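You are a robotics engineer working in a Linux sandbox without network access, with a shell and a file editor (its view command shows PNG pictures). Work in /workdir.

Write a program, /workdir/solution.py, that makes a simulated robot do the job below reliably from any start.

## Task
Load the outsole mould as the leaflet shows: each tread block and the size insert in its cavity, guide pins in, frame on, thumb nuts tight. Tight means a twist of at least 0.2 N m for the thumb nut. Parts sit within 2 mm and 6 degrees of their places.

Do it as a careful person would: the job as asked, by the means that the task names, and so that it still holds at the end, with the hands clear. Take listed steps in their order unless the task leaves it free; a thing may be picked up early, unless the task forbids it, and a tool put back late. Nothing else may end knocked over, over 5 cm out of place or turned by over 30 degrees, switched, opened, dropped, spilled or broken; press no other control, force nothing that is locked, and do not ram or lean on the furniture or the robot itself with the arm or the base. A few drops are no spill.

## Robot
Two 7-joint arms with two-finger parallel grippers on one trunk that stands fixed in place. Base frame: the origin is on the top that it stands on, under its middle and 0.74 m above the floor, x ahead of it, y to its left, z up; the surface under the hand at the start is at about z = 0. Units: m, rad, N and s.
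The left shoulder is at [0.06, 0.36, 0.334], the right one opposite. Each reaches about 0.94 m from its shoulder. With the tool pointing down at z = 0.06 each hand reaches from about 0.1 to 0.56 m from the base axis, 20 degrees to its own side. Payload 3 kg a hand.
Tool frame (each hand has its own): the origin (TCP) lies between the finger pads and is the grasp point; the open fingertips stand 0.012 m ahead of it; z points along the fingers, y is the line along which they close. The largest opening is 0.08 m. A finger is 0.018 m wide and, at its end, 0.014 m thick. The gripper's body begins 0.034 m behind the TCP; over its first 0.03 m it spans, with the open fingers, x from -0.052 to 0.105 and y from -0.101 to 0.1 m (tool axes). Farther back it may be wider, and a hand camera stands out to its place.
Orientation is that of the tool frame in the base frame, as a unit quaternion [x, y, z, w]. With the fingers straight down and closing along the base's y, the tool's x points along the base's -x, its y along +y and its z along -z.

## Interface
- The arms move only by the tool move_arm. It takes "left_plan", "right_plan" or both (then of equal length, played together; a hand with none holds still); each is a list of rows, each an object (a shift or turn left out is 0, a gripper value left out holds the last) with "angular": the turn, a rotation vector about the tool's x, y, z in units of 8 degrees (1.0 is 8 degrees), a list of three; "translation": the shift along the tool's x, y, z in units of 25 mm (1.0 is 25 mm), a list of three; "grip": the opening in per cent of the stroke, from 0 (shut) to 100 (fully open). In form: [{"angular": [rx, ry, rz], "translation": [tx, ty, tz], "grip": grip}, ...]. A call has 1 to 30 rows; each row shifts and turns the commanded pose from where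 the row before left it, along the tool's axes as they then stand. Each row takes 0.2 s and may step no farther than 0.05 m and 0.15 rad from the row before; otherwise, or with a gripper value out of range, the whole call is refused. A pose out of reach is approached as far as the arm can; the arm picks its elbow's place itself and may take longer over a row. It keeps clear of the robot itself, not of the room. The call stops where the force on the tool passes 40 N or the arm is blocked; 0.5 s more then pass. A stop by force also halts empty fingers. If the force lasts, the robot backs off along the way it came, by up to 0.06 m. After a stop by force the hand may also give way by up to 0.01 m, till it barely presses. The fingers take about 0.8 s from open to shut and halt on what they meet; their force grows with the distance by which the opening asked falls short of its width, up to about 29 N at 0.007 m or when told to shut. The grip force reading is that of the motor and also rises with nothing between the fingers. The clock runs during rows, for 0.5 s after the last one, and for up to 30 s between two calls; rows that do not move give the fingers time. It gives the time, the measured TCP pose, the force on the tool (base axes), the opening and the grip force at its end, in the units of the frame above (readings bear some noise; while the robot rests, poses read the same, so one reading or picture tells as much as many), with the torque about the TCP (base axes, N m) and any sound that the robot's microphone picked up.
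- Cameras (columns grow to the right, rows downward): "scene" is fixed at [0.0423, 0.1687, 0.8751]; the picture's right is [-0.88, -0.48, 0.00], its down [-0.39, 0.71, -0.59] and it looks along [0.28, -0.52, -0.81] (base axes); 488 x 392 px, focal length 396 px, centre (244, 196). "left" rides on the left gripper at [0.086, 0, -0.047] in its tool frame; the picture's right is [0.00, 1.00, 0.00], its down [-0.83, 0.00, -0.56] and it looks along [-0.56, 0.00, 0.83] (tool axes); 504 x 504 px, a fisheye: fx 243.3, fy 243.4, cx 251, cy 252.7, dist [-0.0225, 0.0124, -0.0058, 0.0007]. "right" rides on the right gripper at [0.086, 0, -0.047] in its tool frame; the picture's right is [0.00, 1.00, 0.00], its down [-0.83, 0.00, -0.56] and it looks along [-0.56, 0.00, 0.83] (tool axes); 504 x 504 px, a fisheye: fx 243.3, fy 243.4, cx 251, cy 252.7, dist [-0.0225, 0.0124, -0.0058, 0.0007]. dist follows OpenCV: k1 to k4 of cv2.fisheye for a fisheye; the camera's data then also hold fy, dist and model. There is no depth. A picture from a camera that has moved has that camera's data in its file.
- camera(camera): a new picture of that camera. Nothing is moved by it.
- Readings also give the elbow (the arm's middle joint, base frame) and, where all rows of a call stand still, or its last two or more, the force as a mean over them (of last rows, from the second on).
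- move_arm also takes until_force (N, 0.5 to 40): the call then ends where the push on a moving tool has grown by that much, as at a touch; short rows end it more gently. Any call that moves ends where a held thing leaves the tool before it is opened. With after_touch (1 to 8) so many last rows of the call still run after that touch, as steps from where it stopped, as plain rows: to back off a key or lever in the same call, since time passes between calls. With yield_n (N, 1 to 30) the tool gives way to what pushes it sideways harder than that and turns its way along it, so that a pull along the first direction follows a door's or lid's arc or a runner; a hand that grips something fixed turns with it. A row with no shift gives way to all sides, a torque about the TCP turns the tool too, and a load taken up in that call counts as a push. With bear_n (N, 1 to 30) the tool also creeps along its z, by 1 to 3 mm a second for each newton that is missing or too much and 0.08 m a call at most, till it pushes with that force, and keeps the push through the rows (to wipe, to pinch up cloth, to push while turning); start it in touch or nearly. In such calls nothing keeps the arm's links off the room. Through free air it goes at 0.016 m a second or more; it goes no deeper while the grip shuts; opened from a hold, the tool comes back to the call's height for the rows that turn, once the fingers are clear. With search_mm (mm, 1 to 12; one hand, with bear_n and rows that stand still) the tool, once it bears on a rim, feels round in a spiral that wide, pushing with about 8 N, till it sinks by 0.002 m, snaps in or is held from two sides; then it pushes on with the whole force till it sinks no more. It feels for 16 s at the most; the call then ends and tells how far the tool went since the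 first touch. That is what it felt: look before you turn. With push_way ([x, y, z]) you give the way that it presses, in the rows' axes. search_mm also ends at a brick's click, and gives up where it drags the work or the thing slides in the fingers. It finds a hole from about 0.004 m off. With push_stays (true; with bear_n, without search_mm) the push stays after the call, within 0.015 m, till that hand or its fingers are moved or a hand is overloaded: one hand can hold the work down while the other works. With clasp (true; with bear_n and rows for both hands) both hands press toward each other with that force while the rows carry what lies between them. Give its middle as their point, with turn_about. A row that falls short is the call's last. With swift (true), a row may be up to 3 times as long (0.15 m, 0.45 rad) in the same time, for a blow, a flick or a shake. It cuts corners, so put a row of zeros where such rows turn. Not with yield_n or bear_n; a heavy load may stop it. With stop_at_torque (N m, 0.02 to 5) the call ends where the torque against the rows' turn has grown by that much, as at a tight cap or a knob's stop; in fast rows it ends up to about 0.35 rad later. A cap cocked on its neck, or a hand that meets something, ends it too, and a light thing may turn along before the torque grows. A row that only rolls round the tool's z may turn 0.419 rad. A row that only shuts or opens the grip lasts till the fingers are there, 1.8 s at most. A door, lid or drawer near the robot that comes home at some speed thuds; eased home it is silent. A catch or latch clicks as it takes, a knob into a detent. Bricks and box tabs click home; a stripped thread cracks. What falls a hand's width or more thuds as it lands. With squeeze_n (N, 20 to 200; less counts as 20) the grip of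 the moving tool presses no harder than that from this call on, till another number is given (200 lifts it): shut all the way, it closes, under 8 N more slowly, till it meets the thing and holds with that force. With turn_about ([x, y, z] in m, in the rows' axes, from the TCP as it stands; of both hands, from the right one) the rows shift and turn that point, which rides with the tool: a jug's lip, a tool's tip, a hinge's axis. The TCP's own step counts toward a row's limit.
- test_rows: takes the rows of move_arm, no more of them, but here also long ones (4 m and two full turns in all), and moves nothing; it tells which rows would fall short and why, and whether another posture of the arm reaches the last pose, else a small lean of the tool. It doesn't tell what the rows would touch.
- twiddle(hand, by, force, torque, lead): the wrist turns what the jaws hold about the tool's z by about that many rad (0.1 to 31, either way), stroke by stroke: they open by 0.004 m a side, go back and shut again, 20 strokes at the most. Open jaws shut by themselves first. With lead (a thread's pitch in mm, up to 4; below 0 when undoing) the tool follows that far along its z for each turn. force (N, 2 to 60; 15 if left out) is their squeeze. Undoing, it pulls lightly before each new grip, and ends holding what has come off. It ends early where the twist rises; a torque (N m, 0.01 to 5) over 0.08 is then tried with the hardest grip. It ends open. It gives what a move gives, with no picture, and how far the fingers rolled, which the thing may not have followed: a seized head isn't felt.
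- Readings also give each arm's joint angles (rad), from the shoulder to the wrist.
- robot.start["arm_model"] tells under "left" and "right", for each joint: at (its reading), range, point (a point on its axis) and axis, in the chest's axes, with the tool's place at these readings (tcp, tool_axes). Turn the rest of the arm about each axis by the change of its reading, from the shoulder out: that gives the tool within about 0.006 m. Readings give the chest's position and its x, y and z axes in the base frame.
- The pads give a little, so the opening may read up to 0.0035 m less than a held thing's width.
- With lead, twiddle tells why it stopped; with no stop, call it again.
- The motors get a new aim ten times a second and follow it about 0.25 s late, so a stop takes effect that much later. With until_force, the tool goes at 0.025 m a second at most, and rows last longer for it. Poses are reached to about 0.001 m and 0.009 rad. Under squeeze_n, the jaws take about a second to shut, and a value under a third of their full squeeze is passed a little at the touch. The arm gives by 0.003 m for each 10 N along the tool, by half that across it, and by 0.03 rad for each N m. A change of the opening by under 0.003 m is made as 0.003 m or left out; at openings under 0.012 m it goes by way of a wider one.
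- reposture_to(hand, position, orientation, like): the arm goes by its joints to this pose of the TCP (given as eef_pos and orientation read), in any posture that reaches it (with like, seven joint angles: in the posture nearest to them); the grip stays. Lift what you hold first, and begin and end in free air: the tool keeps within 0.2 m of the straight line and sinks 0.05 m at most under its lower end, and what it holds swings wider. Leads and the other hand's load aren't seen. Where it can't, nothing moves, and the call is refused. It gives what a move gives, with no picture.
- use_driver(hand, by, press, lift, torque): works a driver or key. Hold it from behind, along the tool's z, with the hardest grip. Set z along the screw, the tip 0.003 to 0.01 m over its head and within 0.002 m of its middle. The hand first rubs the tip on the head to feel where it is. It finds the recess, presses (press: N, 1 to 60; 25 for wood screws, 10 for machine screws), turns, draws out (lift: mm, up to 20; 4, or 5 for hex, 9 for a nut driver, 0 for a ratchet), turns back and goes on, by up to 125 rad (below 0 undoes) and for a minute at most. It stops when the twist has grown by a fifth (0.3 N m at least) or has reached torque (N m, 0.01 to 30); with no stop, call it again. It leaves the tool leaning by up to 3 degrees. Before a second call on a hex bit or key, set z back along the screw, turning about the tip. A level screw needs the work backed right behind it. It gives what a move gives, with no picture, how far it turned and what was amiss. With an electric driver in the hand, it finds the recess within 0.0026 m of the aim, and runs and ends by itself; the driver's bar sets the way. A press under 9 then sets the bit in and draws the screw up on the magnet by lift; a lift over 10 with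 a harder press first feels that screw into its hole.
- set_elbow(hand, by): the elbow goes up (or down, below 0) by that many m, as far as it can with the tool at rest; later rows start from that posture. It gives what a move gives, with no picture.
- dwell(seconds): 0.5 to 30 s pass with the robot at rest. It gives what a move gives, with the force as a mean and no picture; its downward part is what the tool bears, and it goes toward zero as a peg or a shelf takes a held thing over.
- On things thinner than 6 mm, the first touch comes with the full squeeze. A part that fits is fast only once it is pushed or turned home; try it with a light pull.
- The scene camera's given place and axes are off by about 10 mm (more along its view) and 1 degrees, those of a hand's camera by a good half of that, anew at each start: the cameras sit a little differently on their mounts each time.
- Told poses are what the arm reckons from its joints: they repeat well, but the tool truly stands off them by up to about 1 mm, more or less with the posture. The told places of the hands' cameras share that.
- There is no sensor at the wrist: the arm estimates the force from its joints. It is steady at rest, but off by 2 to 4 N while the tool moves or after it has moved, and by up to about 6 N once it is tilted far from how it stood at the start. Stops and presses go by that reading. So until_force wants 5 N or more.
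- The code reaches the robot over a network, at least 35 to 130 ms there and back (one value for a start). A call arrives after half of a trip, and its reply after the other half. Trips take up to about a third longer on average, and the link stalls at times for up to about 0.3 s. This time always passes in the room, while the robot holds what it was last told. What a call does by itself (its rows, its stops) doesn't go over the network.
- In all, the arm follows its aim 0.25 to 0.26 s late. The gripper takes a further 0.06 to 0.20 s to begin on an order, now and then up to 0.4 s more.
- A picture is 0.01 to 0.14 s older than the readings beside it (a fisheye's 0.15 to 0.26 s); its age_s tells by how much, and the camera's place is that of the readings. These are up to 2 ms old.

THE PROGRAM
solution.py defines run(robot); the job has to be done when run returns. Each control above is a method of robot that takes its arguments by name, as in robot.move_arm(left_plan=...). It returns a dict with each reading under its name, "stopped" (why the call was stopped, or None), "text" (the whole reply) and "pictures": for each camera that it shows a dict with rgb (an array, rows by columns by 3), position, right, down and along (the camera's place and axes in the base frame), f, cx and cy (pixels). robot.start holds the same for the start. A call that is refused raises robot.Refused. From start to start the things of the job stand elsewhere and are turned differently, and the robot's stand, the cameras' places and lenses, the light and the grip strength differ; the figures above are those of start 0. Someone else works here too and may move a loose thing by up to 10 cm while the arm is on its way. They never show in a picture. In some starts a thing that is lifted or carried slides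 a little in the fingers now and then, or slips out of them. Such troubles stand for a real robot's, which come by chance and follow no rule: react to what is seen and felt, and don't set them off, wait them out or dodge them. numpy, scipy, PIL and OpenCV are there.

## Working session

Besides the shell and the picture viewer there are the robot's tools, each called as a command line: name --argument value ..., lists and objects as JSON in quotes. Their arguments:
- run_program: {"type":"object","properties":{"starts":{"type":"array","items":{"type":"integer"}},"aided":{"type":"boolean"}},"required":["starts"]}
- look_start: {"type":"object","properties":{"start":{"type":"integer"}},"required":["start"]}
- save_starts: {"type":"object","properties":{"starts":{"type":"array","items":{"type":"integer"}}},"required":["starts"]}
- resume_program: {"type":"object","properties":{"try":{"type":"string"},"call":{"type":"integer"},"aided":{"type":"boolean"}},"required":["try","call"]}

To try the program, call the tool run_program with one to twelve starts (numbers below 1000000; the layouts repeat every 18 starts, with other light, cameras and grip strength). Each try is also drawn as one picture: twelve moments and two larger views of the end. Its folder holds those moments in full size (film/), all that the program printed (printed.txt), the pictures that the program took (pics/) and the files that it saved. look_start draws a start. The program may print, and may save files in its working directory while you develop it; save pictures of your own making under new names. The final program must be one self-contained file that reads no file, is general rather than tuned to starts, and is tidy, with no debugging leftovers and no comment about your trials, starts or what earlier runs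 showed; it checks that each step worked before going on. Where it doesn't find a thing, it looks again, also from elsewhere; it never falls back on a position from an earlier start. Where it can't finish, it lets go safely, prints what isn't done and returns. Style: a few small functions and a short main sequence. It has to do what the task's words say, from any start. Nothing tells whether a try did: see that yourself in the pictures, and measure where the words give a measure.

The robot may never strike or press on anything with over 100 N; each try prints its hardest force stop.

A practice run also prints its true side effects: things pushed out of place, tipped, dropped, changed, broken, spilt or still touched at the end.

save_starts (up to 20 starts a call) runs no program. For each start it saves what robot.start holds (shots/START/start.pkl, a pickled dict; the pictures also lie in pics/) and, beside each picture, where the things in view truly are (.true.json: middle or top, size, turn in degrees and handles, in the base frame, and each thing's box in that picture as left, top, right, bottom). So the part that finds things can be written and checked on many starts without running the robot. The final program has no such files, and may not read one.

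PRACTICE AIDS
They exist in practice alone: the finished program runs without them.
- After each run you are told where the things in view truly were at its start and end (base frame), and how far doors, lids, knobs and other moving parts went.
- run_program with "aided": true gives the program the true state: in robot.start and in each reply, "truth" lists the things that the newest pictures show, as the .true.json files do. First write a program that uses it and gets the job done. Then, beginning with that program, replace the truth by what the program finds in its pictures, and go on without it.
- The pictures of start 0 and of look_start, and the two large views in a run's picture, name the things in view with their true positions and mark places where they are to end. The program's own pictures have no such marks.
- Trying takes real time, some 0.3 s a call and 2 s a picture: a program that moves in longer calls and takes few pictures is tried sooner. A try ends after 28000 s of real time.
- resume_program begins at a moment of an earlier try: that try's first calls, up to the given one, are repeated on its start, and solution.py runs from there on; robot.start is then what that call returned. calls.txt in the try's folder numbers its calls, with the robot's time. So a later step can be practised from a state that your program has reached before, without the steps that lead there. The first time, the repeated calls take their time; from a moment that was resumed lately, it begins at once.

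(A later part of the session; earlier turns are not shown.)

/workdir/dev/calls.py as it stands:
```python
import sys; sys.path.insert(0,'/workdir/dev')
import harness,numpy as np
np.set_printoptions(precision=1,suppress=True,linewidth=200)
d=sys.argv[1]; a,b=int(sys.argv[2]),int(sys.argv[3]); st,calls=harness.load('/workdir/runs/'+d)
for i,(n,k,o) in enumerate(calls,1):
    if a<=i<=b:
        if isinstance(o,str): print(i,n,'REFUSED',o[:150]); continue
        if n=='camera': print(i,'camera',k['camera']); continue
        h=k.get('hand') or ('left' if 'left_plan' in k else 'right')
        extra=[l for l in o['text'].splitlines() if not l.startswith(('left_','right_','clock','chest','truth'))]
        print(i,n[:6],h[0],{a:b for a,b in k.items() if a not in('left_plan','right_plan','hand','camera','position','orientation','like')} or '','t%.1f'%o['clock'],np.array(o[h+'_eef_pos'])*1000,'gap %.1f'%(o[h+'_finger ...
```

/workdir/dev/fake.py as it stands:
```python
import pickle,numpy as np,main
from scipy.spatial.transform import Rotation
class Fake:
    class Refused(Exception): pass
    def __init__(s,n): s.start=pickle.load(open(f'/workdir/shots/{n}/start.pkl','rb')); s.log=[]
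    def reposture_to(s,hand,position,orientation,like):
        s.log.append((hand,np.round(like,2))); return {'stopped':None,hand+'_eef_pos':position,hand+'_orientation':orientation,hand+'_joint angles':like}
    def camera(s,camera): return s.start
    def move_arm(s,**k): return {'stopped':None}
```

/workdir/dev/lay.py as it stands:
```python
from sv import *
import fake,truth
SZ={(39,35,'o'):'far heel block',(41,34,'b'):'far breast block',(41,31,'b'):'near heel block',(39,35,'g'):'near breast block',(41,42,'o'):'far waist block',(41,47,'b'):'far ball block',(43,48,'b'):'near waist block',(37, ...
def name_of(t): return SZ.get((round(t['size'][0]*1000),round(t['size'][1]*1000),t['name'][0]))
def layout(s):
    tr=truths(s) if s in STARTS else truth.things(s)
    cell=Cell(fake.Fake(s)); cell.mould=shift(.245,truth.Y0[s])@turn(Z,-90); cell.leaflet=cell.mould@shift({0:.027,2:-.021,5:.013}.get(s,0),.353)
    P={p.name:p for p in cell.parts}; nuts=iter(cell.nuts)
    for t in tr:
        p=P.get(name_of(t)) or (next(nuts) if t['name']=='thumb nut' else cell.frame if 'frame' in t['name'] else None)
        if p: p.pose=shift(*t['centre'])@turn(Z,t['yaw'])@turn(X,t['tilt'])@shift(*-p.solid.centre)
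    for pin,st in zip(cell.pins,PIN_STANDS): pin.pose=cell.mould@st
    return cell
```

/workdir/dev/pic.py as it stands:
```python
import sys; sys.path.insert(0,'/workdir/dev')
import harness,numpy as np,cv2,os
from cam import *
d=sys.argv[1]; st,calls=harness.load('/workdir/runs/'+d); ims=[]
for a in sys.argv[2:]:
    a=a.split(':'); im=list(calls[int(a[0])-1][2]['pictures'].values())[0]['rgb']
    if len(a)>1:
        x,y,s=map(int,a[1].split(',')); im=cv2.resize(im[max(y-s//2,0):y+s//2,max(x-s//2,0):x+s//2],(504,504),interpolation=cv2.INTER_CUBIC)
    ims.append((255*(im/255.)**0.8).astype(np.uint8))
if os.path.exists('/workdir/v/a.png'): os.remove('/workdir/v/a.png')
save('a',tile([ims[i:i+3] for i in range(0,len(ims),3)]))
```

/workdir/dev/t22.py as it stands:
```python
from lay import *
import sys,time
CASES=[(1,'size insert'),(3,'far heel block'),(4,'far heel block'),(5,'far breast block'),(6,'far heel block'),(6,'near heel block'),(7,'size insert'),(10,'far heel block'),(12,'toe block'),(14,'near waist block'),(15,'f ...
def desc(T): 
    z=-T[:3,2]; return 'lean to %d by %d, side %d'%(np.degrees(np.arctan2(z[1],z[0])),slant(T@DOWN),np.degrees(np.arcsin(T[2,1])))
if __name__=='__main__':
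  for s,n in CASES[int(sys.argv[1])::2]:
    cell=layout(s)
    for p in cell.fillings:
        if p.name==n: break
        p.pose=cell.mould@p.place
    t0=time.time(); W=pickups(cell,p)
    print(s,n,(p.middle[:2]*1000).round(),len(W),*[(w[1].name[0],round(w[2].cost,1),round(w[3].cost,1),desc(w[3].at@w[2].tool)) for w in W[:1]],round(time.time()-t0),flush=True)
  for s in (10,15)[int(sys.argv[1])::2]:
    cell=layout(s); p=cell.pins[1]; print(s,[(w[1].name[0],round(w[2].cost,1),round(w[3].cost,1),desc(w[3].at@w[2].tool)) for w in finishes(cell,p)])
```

```bash
cd /workdir && grep -n -A22 "^frame call" runs/032_start37/log.txt | cut -c1-220 | head -40; echo; cut -c1-200 runs/032_start38/log.txt | sed -n 9,90p
```

```text
159:frame call 406 t 665
160-   frame plan inf None
161-frame: it is out of reach
162:frame call 406 t 665
163-   frame plan inf None
164-frame: it is out of reach
165:frame call 406 t 665
166-   frame plan inf None
167-frame: it is out of reach
168:frame call 406 t 665
169-   frame plan inf None
170-frame: it is out of reach
171:frame call 406 t 665
172-   frame plan inf None
173-frame: it is out of reach
174:frame call 406 t 665
175-   frame plan inf None
176-frame: it is out of reach
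177:frame call 406 t 665
178-   frame plan inf None
179-frame: it is out of reach
180:frame call 406 t 665
181-   frame plan inf None
182-frame: it is out of reach
183:frame call 406 t 665
184-   frame plan inf None
185-frame: it is out of reach
186:frame call 406 t 665
187-   frame plan inf None
188-frame: it is out of reach
189:frame call 406 t 665
190-   frame plan inf None
191-frame: it is out of reach
192:frame call 406 t 665
193-   frame plan inf None
194-frame: it is out of reach
195:frame call 406 t 665
196-   frame plan inf None
197-frame: it is out of reach
198:frame call 406 t 665

   view 180 0
   view -90 0.82
left 3 mount [  0.2   4.7   2.  -13.3  -2.3  -2.3   2.    0.2  -2.3] rms 0.18
mould [ 244.89 -351.36] -89.91545867163465
frame 0.9 [  1.35 166.2   11.39   0.29  -1.03  -1.77] leaflet [-19.61 351.97   0.     0.     0.    -8.26]
   noticed near waist block 0.90 [-251.  -22.   10.] TRUE [-0.1  0.3  0.2] yaw 0 tilt 0
   noticed far waist block 0.90 [-336.   78.   10.] TRUE [0.1 0.7 0. ] yaw 0 tilt 0
   noticed far breast block 0.86 [-211. -115.   10.] TRUE [0.4 0.2 0.1] yaw 0 tilt 0
   noticed near heel block 0.86 [-213.  159.   10.] TRUE [-1.7 -0.2  0.1] yaw -0 tilt 0
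   noticed far ball block 0.86 [-332. -108.   10.] TRUE [-0.5  0.2  0.2] yaw 1 tilt 0
   noticed size insert 0.85 [-125. -117.    8.] TRUE [1.2 0.8 0. ] yaw -1 tilt 0
   noticed near ball block 0.85 [ 236. -188.   10.] TRUE [-1.1 -0.8 -0. ] yaw -1 tilt 0
   noticed far front block 0.83 [ 315. -162.   10.] TRUE [-1.  -1.4 -0.1] yaw 0 tilt 0
   noticed near front block 0.82 [334. 170.  10.] TRUE [-0.7 -0.6  0.1] yaw 0 tilt 0
   noticed far heel block 0.80 [ 226. -119.   10.] TRUE [-0.6 -1.1  0.1] yaw -0 tilt 0
   noticed near breast block 0.80 [257.  -6.  10.] TRUE [ 0.5 -0.9 -0. ] yaw -0 tilt 0
   examined far thumb nut 0.54 slant 7 [345.1 100.5   7.5] 3 TRUE none call 42
   examined toe block 0.54 slant 6 [208.9 148.8   9.3] 3 TRUE [-1.  -0.9  0.7] yaw 0 tilt 0 call 49
   examined near thumb nut 0.56 slant 90 [-108.3  171.8   13.5] 3 TRUE [ 0.5 -0.2 -0.5] yaw -179 tilt 90 call 55
size insert call 55 t 127
   relay size insert left tilt 22 22 slant 0 0 width 37 1.8 0.6 0.5 
   confirm size insert 0.81 [0.5 -1.5 -0.2 | -0.0 -0.0 -0.8] TRUE [-0.4  0.7  0.2] yaw 0 tilt 0
   grip 0.0 of 37.3 [-0.2 0.4 -0.5 | 0.0 0.0 0.0]
size insert: it is not between the fingers
size insert call 63 t 145
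   noticed size insert 0.87 [ -96. -190.    8.] TRUE [-0.1  1.   0.1] yaw 1 tilt 0
   relay size insert right tilt 52 52 slant 0 0 width 70 5.5 1.6 0.4 
   confirm size insert 0.62 [2.5 1.2 -0.1 | 0.0 0.0 -0.5] TRUE [ 0.5 -1.6  0.1] yaw 2 tilt 0
size insert: the right arm falls short
size insert call 71 t 170
   noticed size insert 0.75 [ -97. -191.    8.] TRUE [1.2 0.1 0. ] yaw 1 tilt 0
   relay size insert right tilt 52 52 slant 0 0 width 70 5.5 2.0 0.4 
   confirm size insert 0.59 [1.3 -0.4 -0.0 | -0.0 -0.0 -0.1] TRUE [ 0.6 -1.   0. ] yaw 1 tilt 0
size insert: the right arm falls short
size insert call 77 t 187
   noticed size insert 0.73 [ -97. -191.    8.] TRUE [1.2 0.1 0. ] yaw 1 tilt 0
   relay size insert right tilt 52 52 slant 0 0 width 70 5.5 2.7 0.4 
   confirm size insert 0.63 [1.3 -0.2 -0.1 | 0.0 0.0 0.2] TRUE [ 0.7 -1.1  0.1] yaw 1 tilt 0
size insert: the right arm falls short
size insert call 83 t 207
   noticed size insert 0.74 [ -97. -191.    8.] TRUE [ 1.1 -0.   0. ] yaw 2 tilt 0
   relay size insert right tilt 52 52 slant 0 0 width 70 5.5 3.3 0.4 
   confirm size insert 0.63 [1.1 -0.3 -0.1 | 0.0 0.0 0.8] TRUE [ 0.6 -1.1  0.1] yaw 2 tilt 0
size insert: the right arm falls short
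size insert call 89 t 226
   noticed size insert 0.70 [ -97. -191.    8.] TRUE [1.6 0.  0. ] yaw 0 tilt 0
   relay size insert right tilt 52 52 slant 0 0 width 70 5.5 4.0 0.4 
   confirm size insert 0.66 [1.4 -0.6 -0.0 | -0.0 -0.0 -0.7] TRUE [ 0.7 -1.2  0. ] yaw 1 tilt 0
size insert: the right arm falls short
size insert call 95 t 244
   examined size insert 0.54 slant 2 [ -96.4 -190.1    7.5] 3 TRUE [0.3 0.3 0.5] yaw 1 tilt 0 call 111
   relay size insert right tilt 51 52 slant 2 0 width 70 6.1 4.9 0.4 
   confirm size insert 0.63 [1.1 0.4 -0.1 | 0.0 0.0 0.2] TRUE [ 0.5 -0.9 -0.5] yaw 1 tilt 0
size insert: the right arm falls short
size insert call 117 t 304
   REFUSED 123 reposture_to it found no way there; nothing moved
   examined size insert 0.72 slant 1 [ -96.4 -189.9    7. ] 3 TRUE [0.1 0.2 1. ] yaw 0 tilt 0 call 133
   relay size insert right tilt 52 52 slant 1 0 width 70 8.6 1.9 0.4 
   confirm size insert 0.68 [1.0 0.5 -0.0 | -0.0 0.0 -0.6] TRUE [ 0.4 -0.8 -0.1] yaw 1 tilt 0
size insert: the right arm falls short
size insert call 139 t 372
   noticed size insert 0.79 [ -97. -190.    8.] TRUE [ 0.5 -0.   0.1] yaw 2 tilt 0
   relay size insert right tilt 52 52 slant 0 0 width 70 5.5 5.3 0.4 
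   confirm size insert 0.60 [1.0 0.7 -0.0 | -0.0 0.0 0.2] TRUE [ 0.9 -1.1  0. ] yaw 2 tilt 0
size insert: the right arm falls short
size insert call 145 t 390
   noticed size insert 0.73 [ -97. -191.    8.] TRUE [1.3 0.  0.1] yaw 2 tilt 0
   relay size insert right tilt 52 52 slant 0 0 width 70 5.5 6.0 0.4 
   confirm size insert 0.63 [1.4 -0.5 -0.0 | 0.0 -0.0 1.0] TRUE [ 0.5 -1.3  0. ] yaw 1 tilt 0
size insert: the right arm falls short
size insert call 151 t 406
   examined size insert 0.70 slant 0 [ -96.4 -190.     7.2] 3 TRUE [0.3 0.2 0.8] yaw 1 tilt 0 call 166
   relay size insert right tilt 52 52 slant 0 0 width 70 8.6 2.5 0.4 
   confirm size insert 0.68 [0.9 0.2 -0.1 | 0.0 0.0 0.4] TRUE [ 0.3 -0.7 -0. ] yaw 0 tilt 0
size insert: the right arm falls short
size insert call 171 t 470
   noticed size insert 0.70 [ -96. -191.    8.] TRUE [0.8 0.2 0. ] yaw 1 tilt 0
   relay size insert right tilt 52 52 slant 0 0 width 70 8.6 3.2 0.4 
   confirm size insert 0.65 [1.5 -0.6 -0.1 | -0.0 -0.0 1.3] TRUE [-0.1 -1.2  0.1] yaw -1 tilt 0
size insert: the right arm falls short
size insert call 177 t 488
   examined size insert 0.62 slant 1 [ -96.3 -189.7    7.6] 3 TRUE [-0.1  0.4  0.4] yaw 2 tilt 0 call 192
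```

```bash
cd /workdir && python dev/calls.py 032_start38 62 72 500 | cut -c1-620; python dev/pic.py 032_start38 63 69 >/dev/null; cat dev/t46.py | head -30
```

```text
62 move_a l  t143.7 [ 132.6 -226.4   22.9] gap 0.0 F [ 0.9  2.1 -1. ] T [-0.2, 0.16, 0.0] left joints allow a turn about the tool's z of: [0.524, -1.047]
63 move_a l  t144.9 [ 132.6 -226.4   22.9] gap 47.2 F [ 0.9  2.1 -0.9] T [-0.2, 0.16, -0.01] left joints allow a turn about the tool's z of: [0.524, -1.047]
64 move_a l  t146.2 [ 144.3 -212.5   93.5] gap 47.2 F [0.7 0.2 2. ] T [-0.02, 0.02, -0.01] left joints allow a turn about the tool's z of: [3.316, -3.316]
65 repost l  t150.0 [ 241.7 -226.4  151.8] gap 47.2 F [ 1.7  1.4 -0.8] T [-0.11, 0.3, -0.02] 
66 camera left
67 repost l  t163.8 [531.1 190.7 365.9] gap 47.2 F [ 1.6 -0.4 -0.1] T [0.13, 0.14, -0.24] 
68 repost l  t166.5 [354.9 566.3 360.5] gap 47.2 F [-0.5 -1.3  0.7] T [0.22, -0.02, -0.18] 
69 repost r  t168.9 [  66.2 -198.9   78.1] gap 80.0 F [ 2.  -1.4 -0.8] T [0.08, -0.03, -0.33] 
70 camera right
71 move_a r  t170.3 [  52.8 -220.5   57.3] gap 80.0 F [ 2.9 -1.  -0.1] T [0.22, 0.1, -0.46] right hand out of reach, approached as far as the arm can: row 2 (row 2: the arm would meet the robot's body; short by 0.015 m and 0.0 rad) right joints allow a turn about the tool's z of: [0.0, -1.396]
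72 move_a r  t171.4 [  66.6 -198.9   78.6] gap 80.0 F [ 1.3 -1.6 -3.2] T [-0.22, -0.01, -0.42] right joints allow a turn about the tool's z of: [1.92, -4.712]
from lay import *
from t22 import desc
import time
for s,n,uv in [(3,'far heel block',0),(4,'far heel block',0),(6,'far heel block',0),(6,'near heel block',0),(15,'far front block',0),(15,'near front block',0),(11,'size insert',(-.261,.399))]:
    cell=layout(s)
    for p in cell.fillings:
        if p.name==n: break
        p.pose=cell.mould@p.place; p.done=True
    if uv: p.pose=cell.mould@shift(*uv)@turn(Z,20)
    t0=time.time(); a=pickups(cell,p,p.pose,grips(p,p.pose,False)); r=pickups(cell,p,p.pose,grips(p,p.pose,True))
    print(s,n,(p.middle[:2]*1000).round(),len(a),len(r),round(time.time()-t0), [o.name for o in neighbours(cell,p,p.middle)])
    for c,arm,h,b in r[:3]: print('    ',round(c,1),arm.name,desc(b.at@h.tool),'w %.0f of %.0f'%(h.width*1e3,h.outcome.width*1e3),'room %.1f'%(cell.clearance(b.at@h.tool,h.width+SPREAD,p)*1e3),round(b.cost,1))Traceback (most recent call last):
  File "/workdir/dev/pic.py", line 6, in <module>
    a=a.split(':'); im=list(calls[int(a[0])-1][2]['pictures'].values())[0]['rgb']
                       ~~~~~~~~~~~~~~~~~~~~~~~~~~~~~~~~~~~~~~~~~~~~~~~~^^^
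IndexError: list index out of range
```

View /workdir/runs/032_start38/film.png

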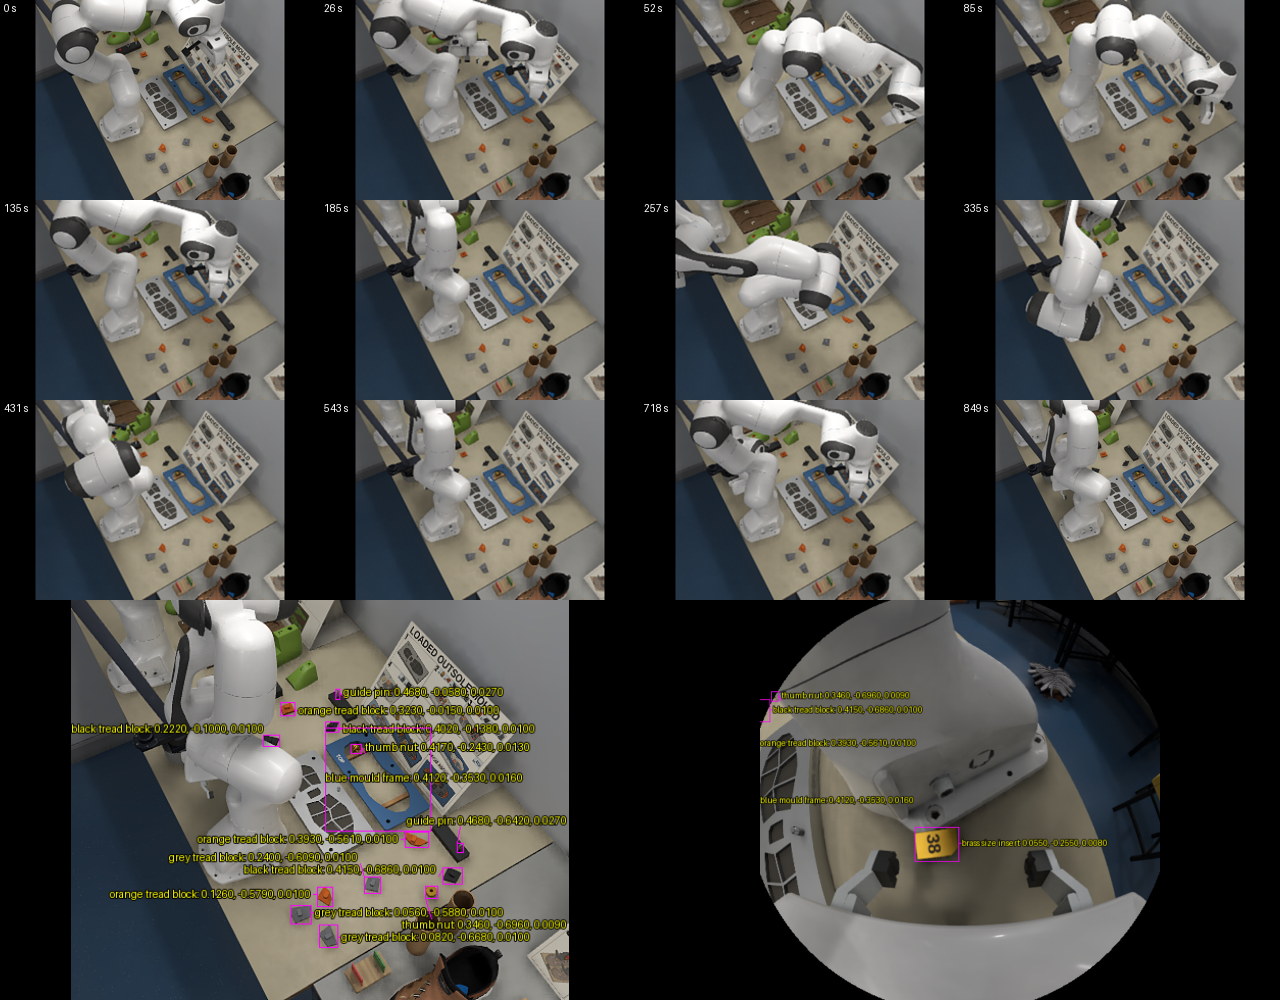

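```bash
cd /workdir && for d in runs/02[2-9]_* runs/03*; do [ -f $d/log.txt ] && grep -E ": it is not (between|where)" $d/log.txt | sort | uniq -c | sed "s|^|$(basename $d) |"; done | cut -c1-120; cat dev/lay.py dev/t22.py | head -60; cat dev/sv.py
```

```text
026_start11       1 near ball block: it is not where it was seen
026_start11       1 near breast block: it is not where it was seen
026_start11       1 near thumb nut: it is not between the fingers
026_start12       1 near ball block: it is not where it was seen
026_start15       1 near ball block: it is not where it was seen
026_start3       1 far heel block: it is not between the fingers
026_start3       1 far heel block: it is not where it was seen
026_start3       1 size insert: it is not where it was seen
026_start5       1 near thumb nut: it is not where it was seen
026_start6       1 far heel block: it is not where it was seen
026_start6       1 size insert: it is not where it was seen
028_start20       2 far breast block: it is not between the fingers
028_start20       1 size insert: it is not between the fingers
028_start20       4 size insert: it is not where it was seen
028_start25       1 far front block: it is not where it was seen
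028_start25       6 heel guide pin: it is not where it was seen
028_start25       1 near breast block: it is not where it was seen
028_start27       1 far front block: it is not between the fingers
028_start27       5 far front block: it is not where it was seen
028_start27       6 heel guide pin: it is not where it was seen
028_start27       7 near ball block: it is not where it was seen
028_start27       7 size insert: it is not where it was seen
028_start31       4 far front block: it is not where it was seen
028_start31       8 near ball block: it is not where it was seen
028_start31       2 near breast block: it is not where it was seen
028_start31       2 size insert: it is not where it was seen
028_start34       9 far front block: it is not where it was seen
028_start34       1 heel guide pin: it is not where it was seen
028_start34       1 toe block: it is not between the fingers
028_start35       1 far breast block: it is not between the fingers
028_start35       4 heel guide pin: it is not where it was seen
028_start35       1 near breast block: it is not where it was seen
028_start35       3 toe block: it is not where it was seen
029_start52       1 far breast block: it is not between the fingers
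029_start52       2 near ball block: it is not where it was seen
029_start53       2 size insert: it is not where it was seen
031_start44       1 toe guide pin: it is not where it was seen
031_start47       1 far front block: it is not between the fingers
031_start51       1 near front block: it is not where it was seen
031_start51       1 toe guide pin: it is not where it was seen
032_start37       1 size insert: it is not where it was seen
032_start38       1 size insert: it is not between the fingers
032_start43       1 size insert: it is not where it was seen
032_start46       2 heel guide pin: it is not between the fingers
032_start46       1 heel guide pin: it is not where it was seen
032_start49       1 far thumb nut: it is not where it was seen
from sv import *
import fake,truth
SZ={(39,35,'o'):'far heel block',(41,34,'b'):'far breast block',(41,31,'b'):'near heel block',(39,35,'g'):'near breast block',(41,42,'o'):'far waist block',(41,47,'b'):'far ball block',(43,48,'b'):'near waist block',(37,50,'g'):'near ball block',(34,47,'g'):'far front block',(37,42,'b'):'near front block',(28,64,'o'):'toe block',(22,34,'b'):'size insert'}
def name_of(t): return SZ.get((round(t['size'][0]*1000),round(t['size'][1]*1000),t['name'][0]))
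def layout(s):
    tr=truths(s) if s in STARTS else truth.things(s)
    cell=Cell(fake.Fake(s)); cell.mould=shift(.245,truth.Y0[s])@turn(Z,-90); cell.leaflet=cell.mould@shift({0:.027,2:-.021,5:.013}.get(s,0),.353)
    P={p.name:p for p in cell.parts}; nuts=iter(cell.nuts)
    for t in tr:
        p=P.get(name_of(t)) or (next(nuts) if t['name']=='thumb nut' else cell.frame if 'frame' in t['name'] else None)
        if p: p.pose=shift(*t['centre'])@turn(Z,t['yaw'])@turn(X,t['tilt'])@shift(*-p.solid.centre)
    for pin,st in zip(cell.pins,PIN_STANDS): pin.pose=cell.mould@st
    return cell
from lay import *
import sys,time
CASES=[(1,'size insert'),(3,'far heel block'),(4,'far heel block'),(5,'far breast block'),(6,'far heel block'),(6,'near heel block'),(7,'size insert'),(10,'far heel block'),(12,'toe block'),(14,'near waist block'),(15,'far ball block'),(15,'far front block'),(15,'near front block')]
def desc(T): 
    z=-T[:3,2]; return 'lean to %d by %d, side %d'%(np.degrees(np.arctan2(z[1],z[0])),slant(T@DOWN),np.degrees(np.arcsin(T[2,1])))
if __name__=='__main__':
  for s,n in CASES[int(sys.argv[1])::2]:
    cell=layout(s)
    for p in cell.fillings:
        if p.name==n: break
        p.pose=cell.mould@p.place
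    t0=time.time(); W=pickups(cell,p)
    print(s,n,(p.middle[:2]*1000).round(),len(W),*[(w[1].name[0],round(w[2].cost,1),round(w[3].cost,1),desc(w[3].at@w[2].tool)) for w in W[:1]],round(time.time()-t0),flush=True)
  for s in (10,15)[int(sys.argv[1])::2]:
    cell=layout(s); p=cell.pins[1]; print(s,[(w[1].name[0],round(w[2].cost,1),round(w[3].cost,1),desc(w[3].at@w[2].tool)) for w in finishes(cell,p)])
from ba import *
import harness
def survey_data(s):
    d=pickle.load(open(f'/workdir/runs/009_start{s}/survey.pkl','rb'))
    vs=[revive(v) for v in d['views'] if v is not None]
    for v in vs: v.screens=hand_screen(.08).placed(v.tool)
    return vs,d['mould']
def truths(s):
    import truth
    out={(t['name'],tuple(t['centre'])):t for t in truth.things(s)}
    import glob,json
    for f in glob.glob(f'/workdir/runs/009_start{s}/pics/*.true.json'):
        for t in json.load(open(f))['things']: out[(t['name'],tuple(t['centre']))]=t
    st,calls=harness.load(f'/workdir/runs/009_start{s}')
    for c in calls:
        if isinstance(c[2],dict):
            for t in c[2].get('truth',[]) or []:
                if isinstance(t,dict): out[(t['name'],tuple(t['centre']))]=t
    return list(out.values())
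STARTS=[0,1,2,4,5,6,8,11,12,14,16,17]
```

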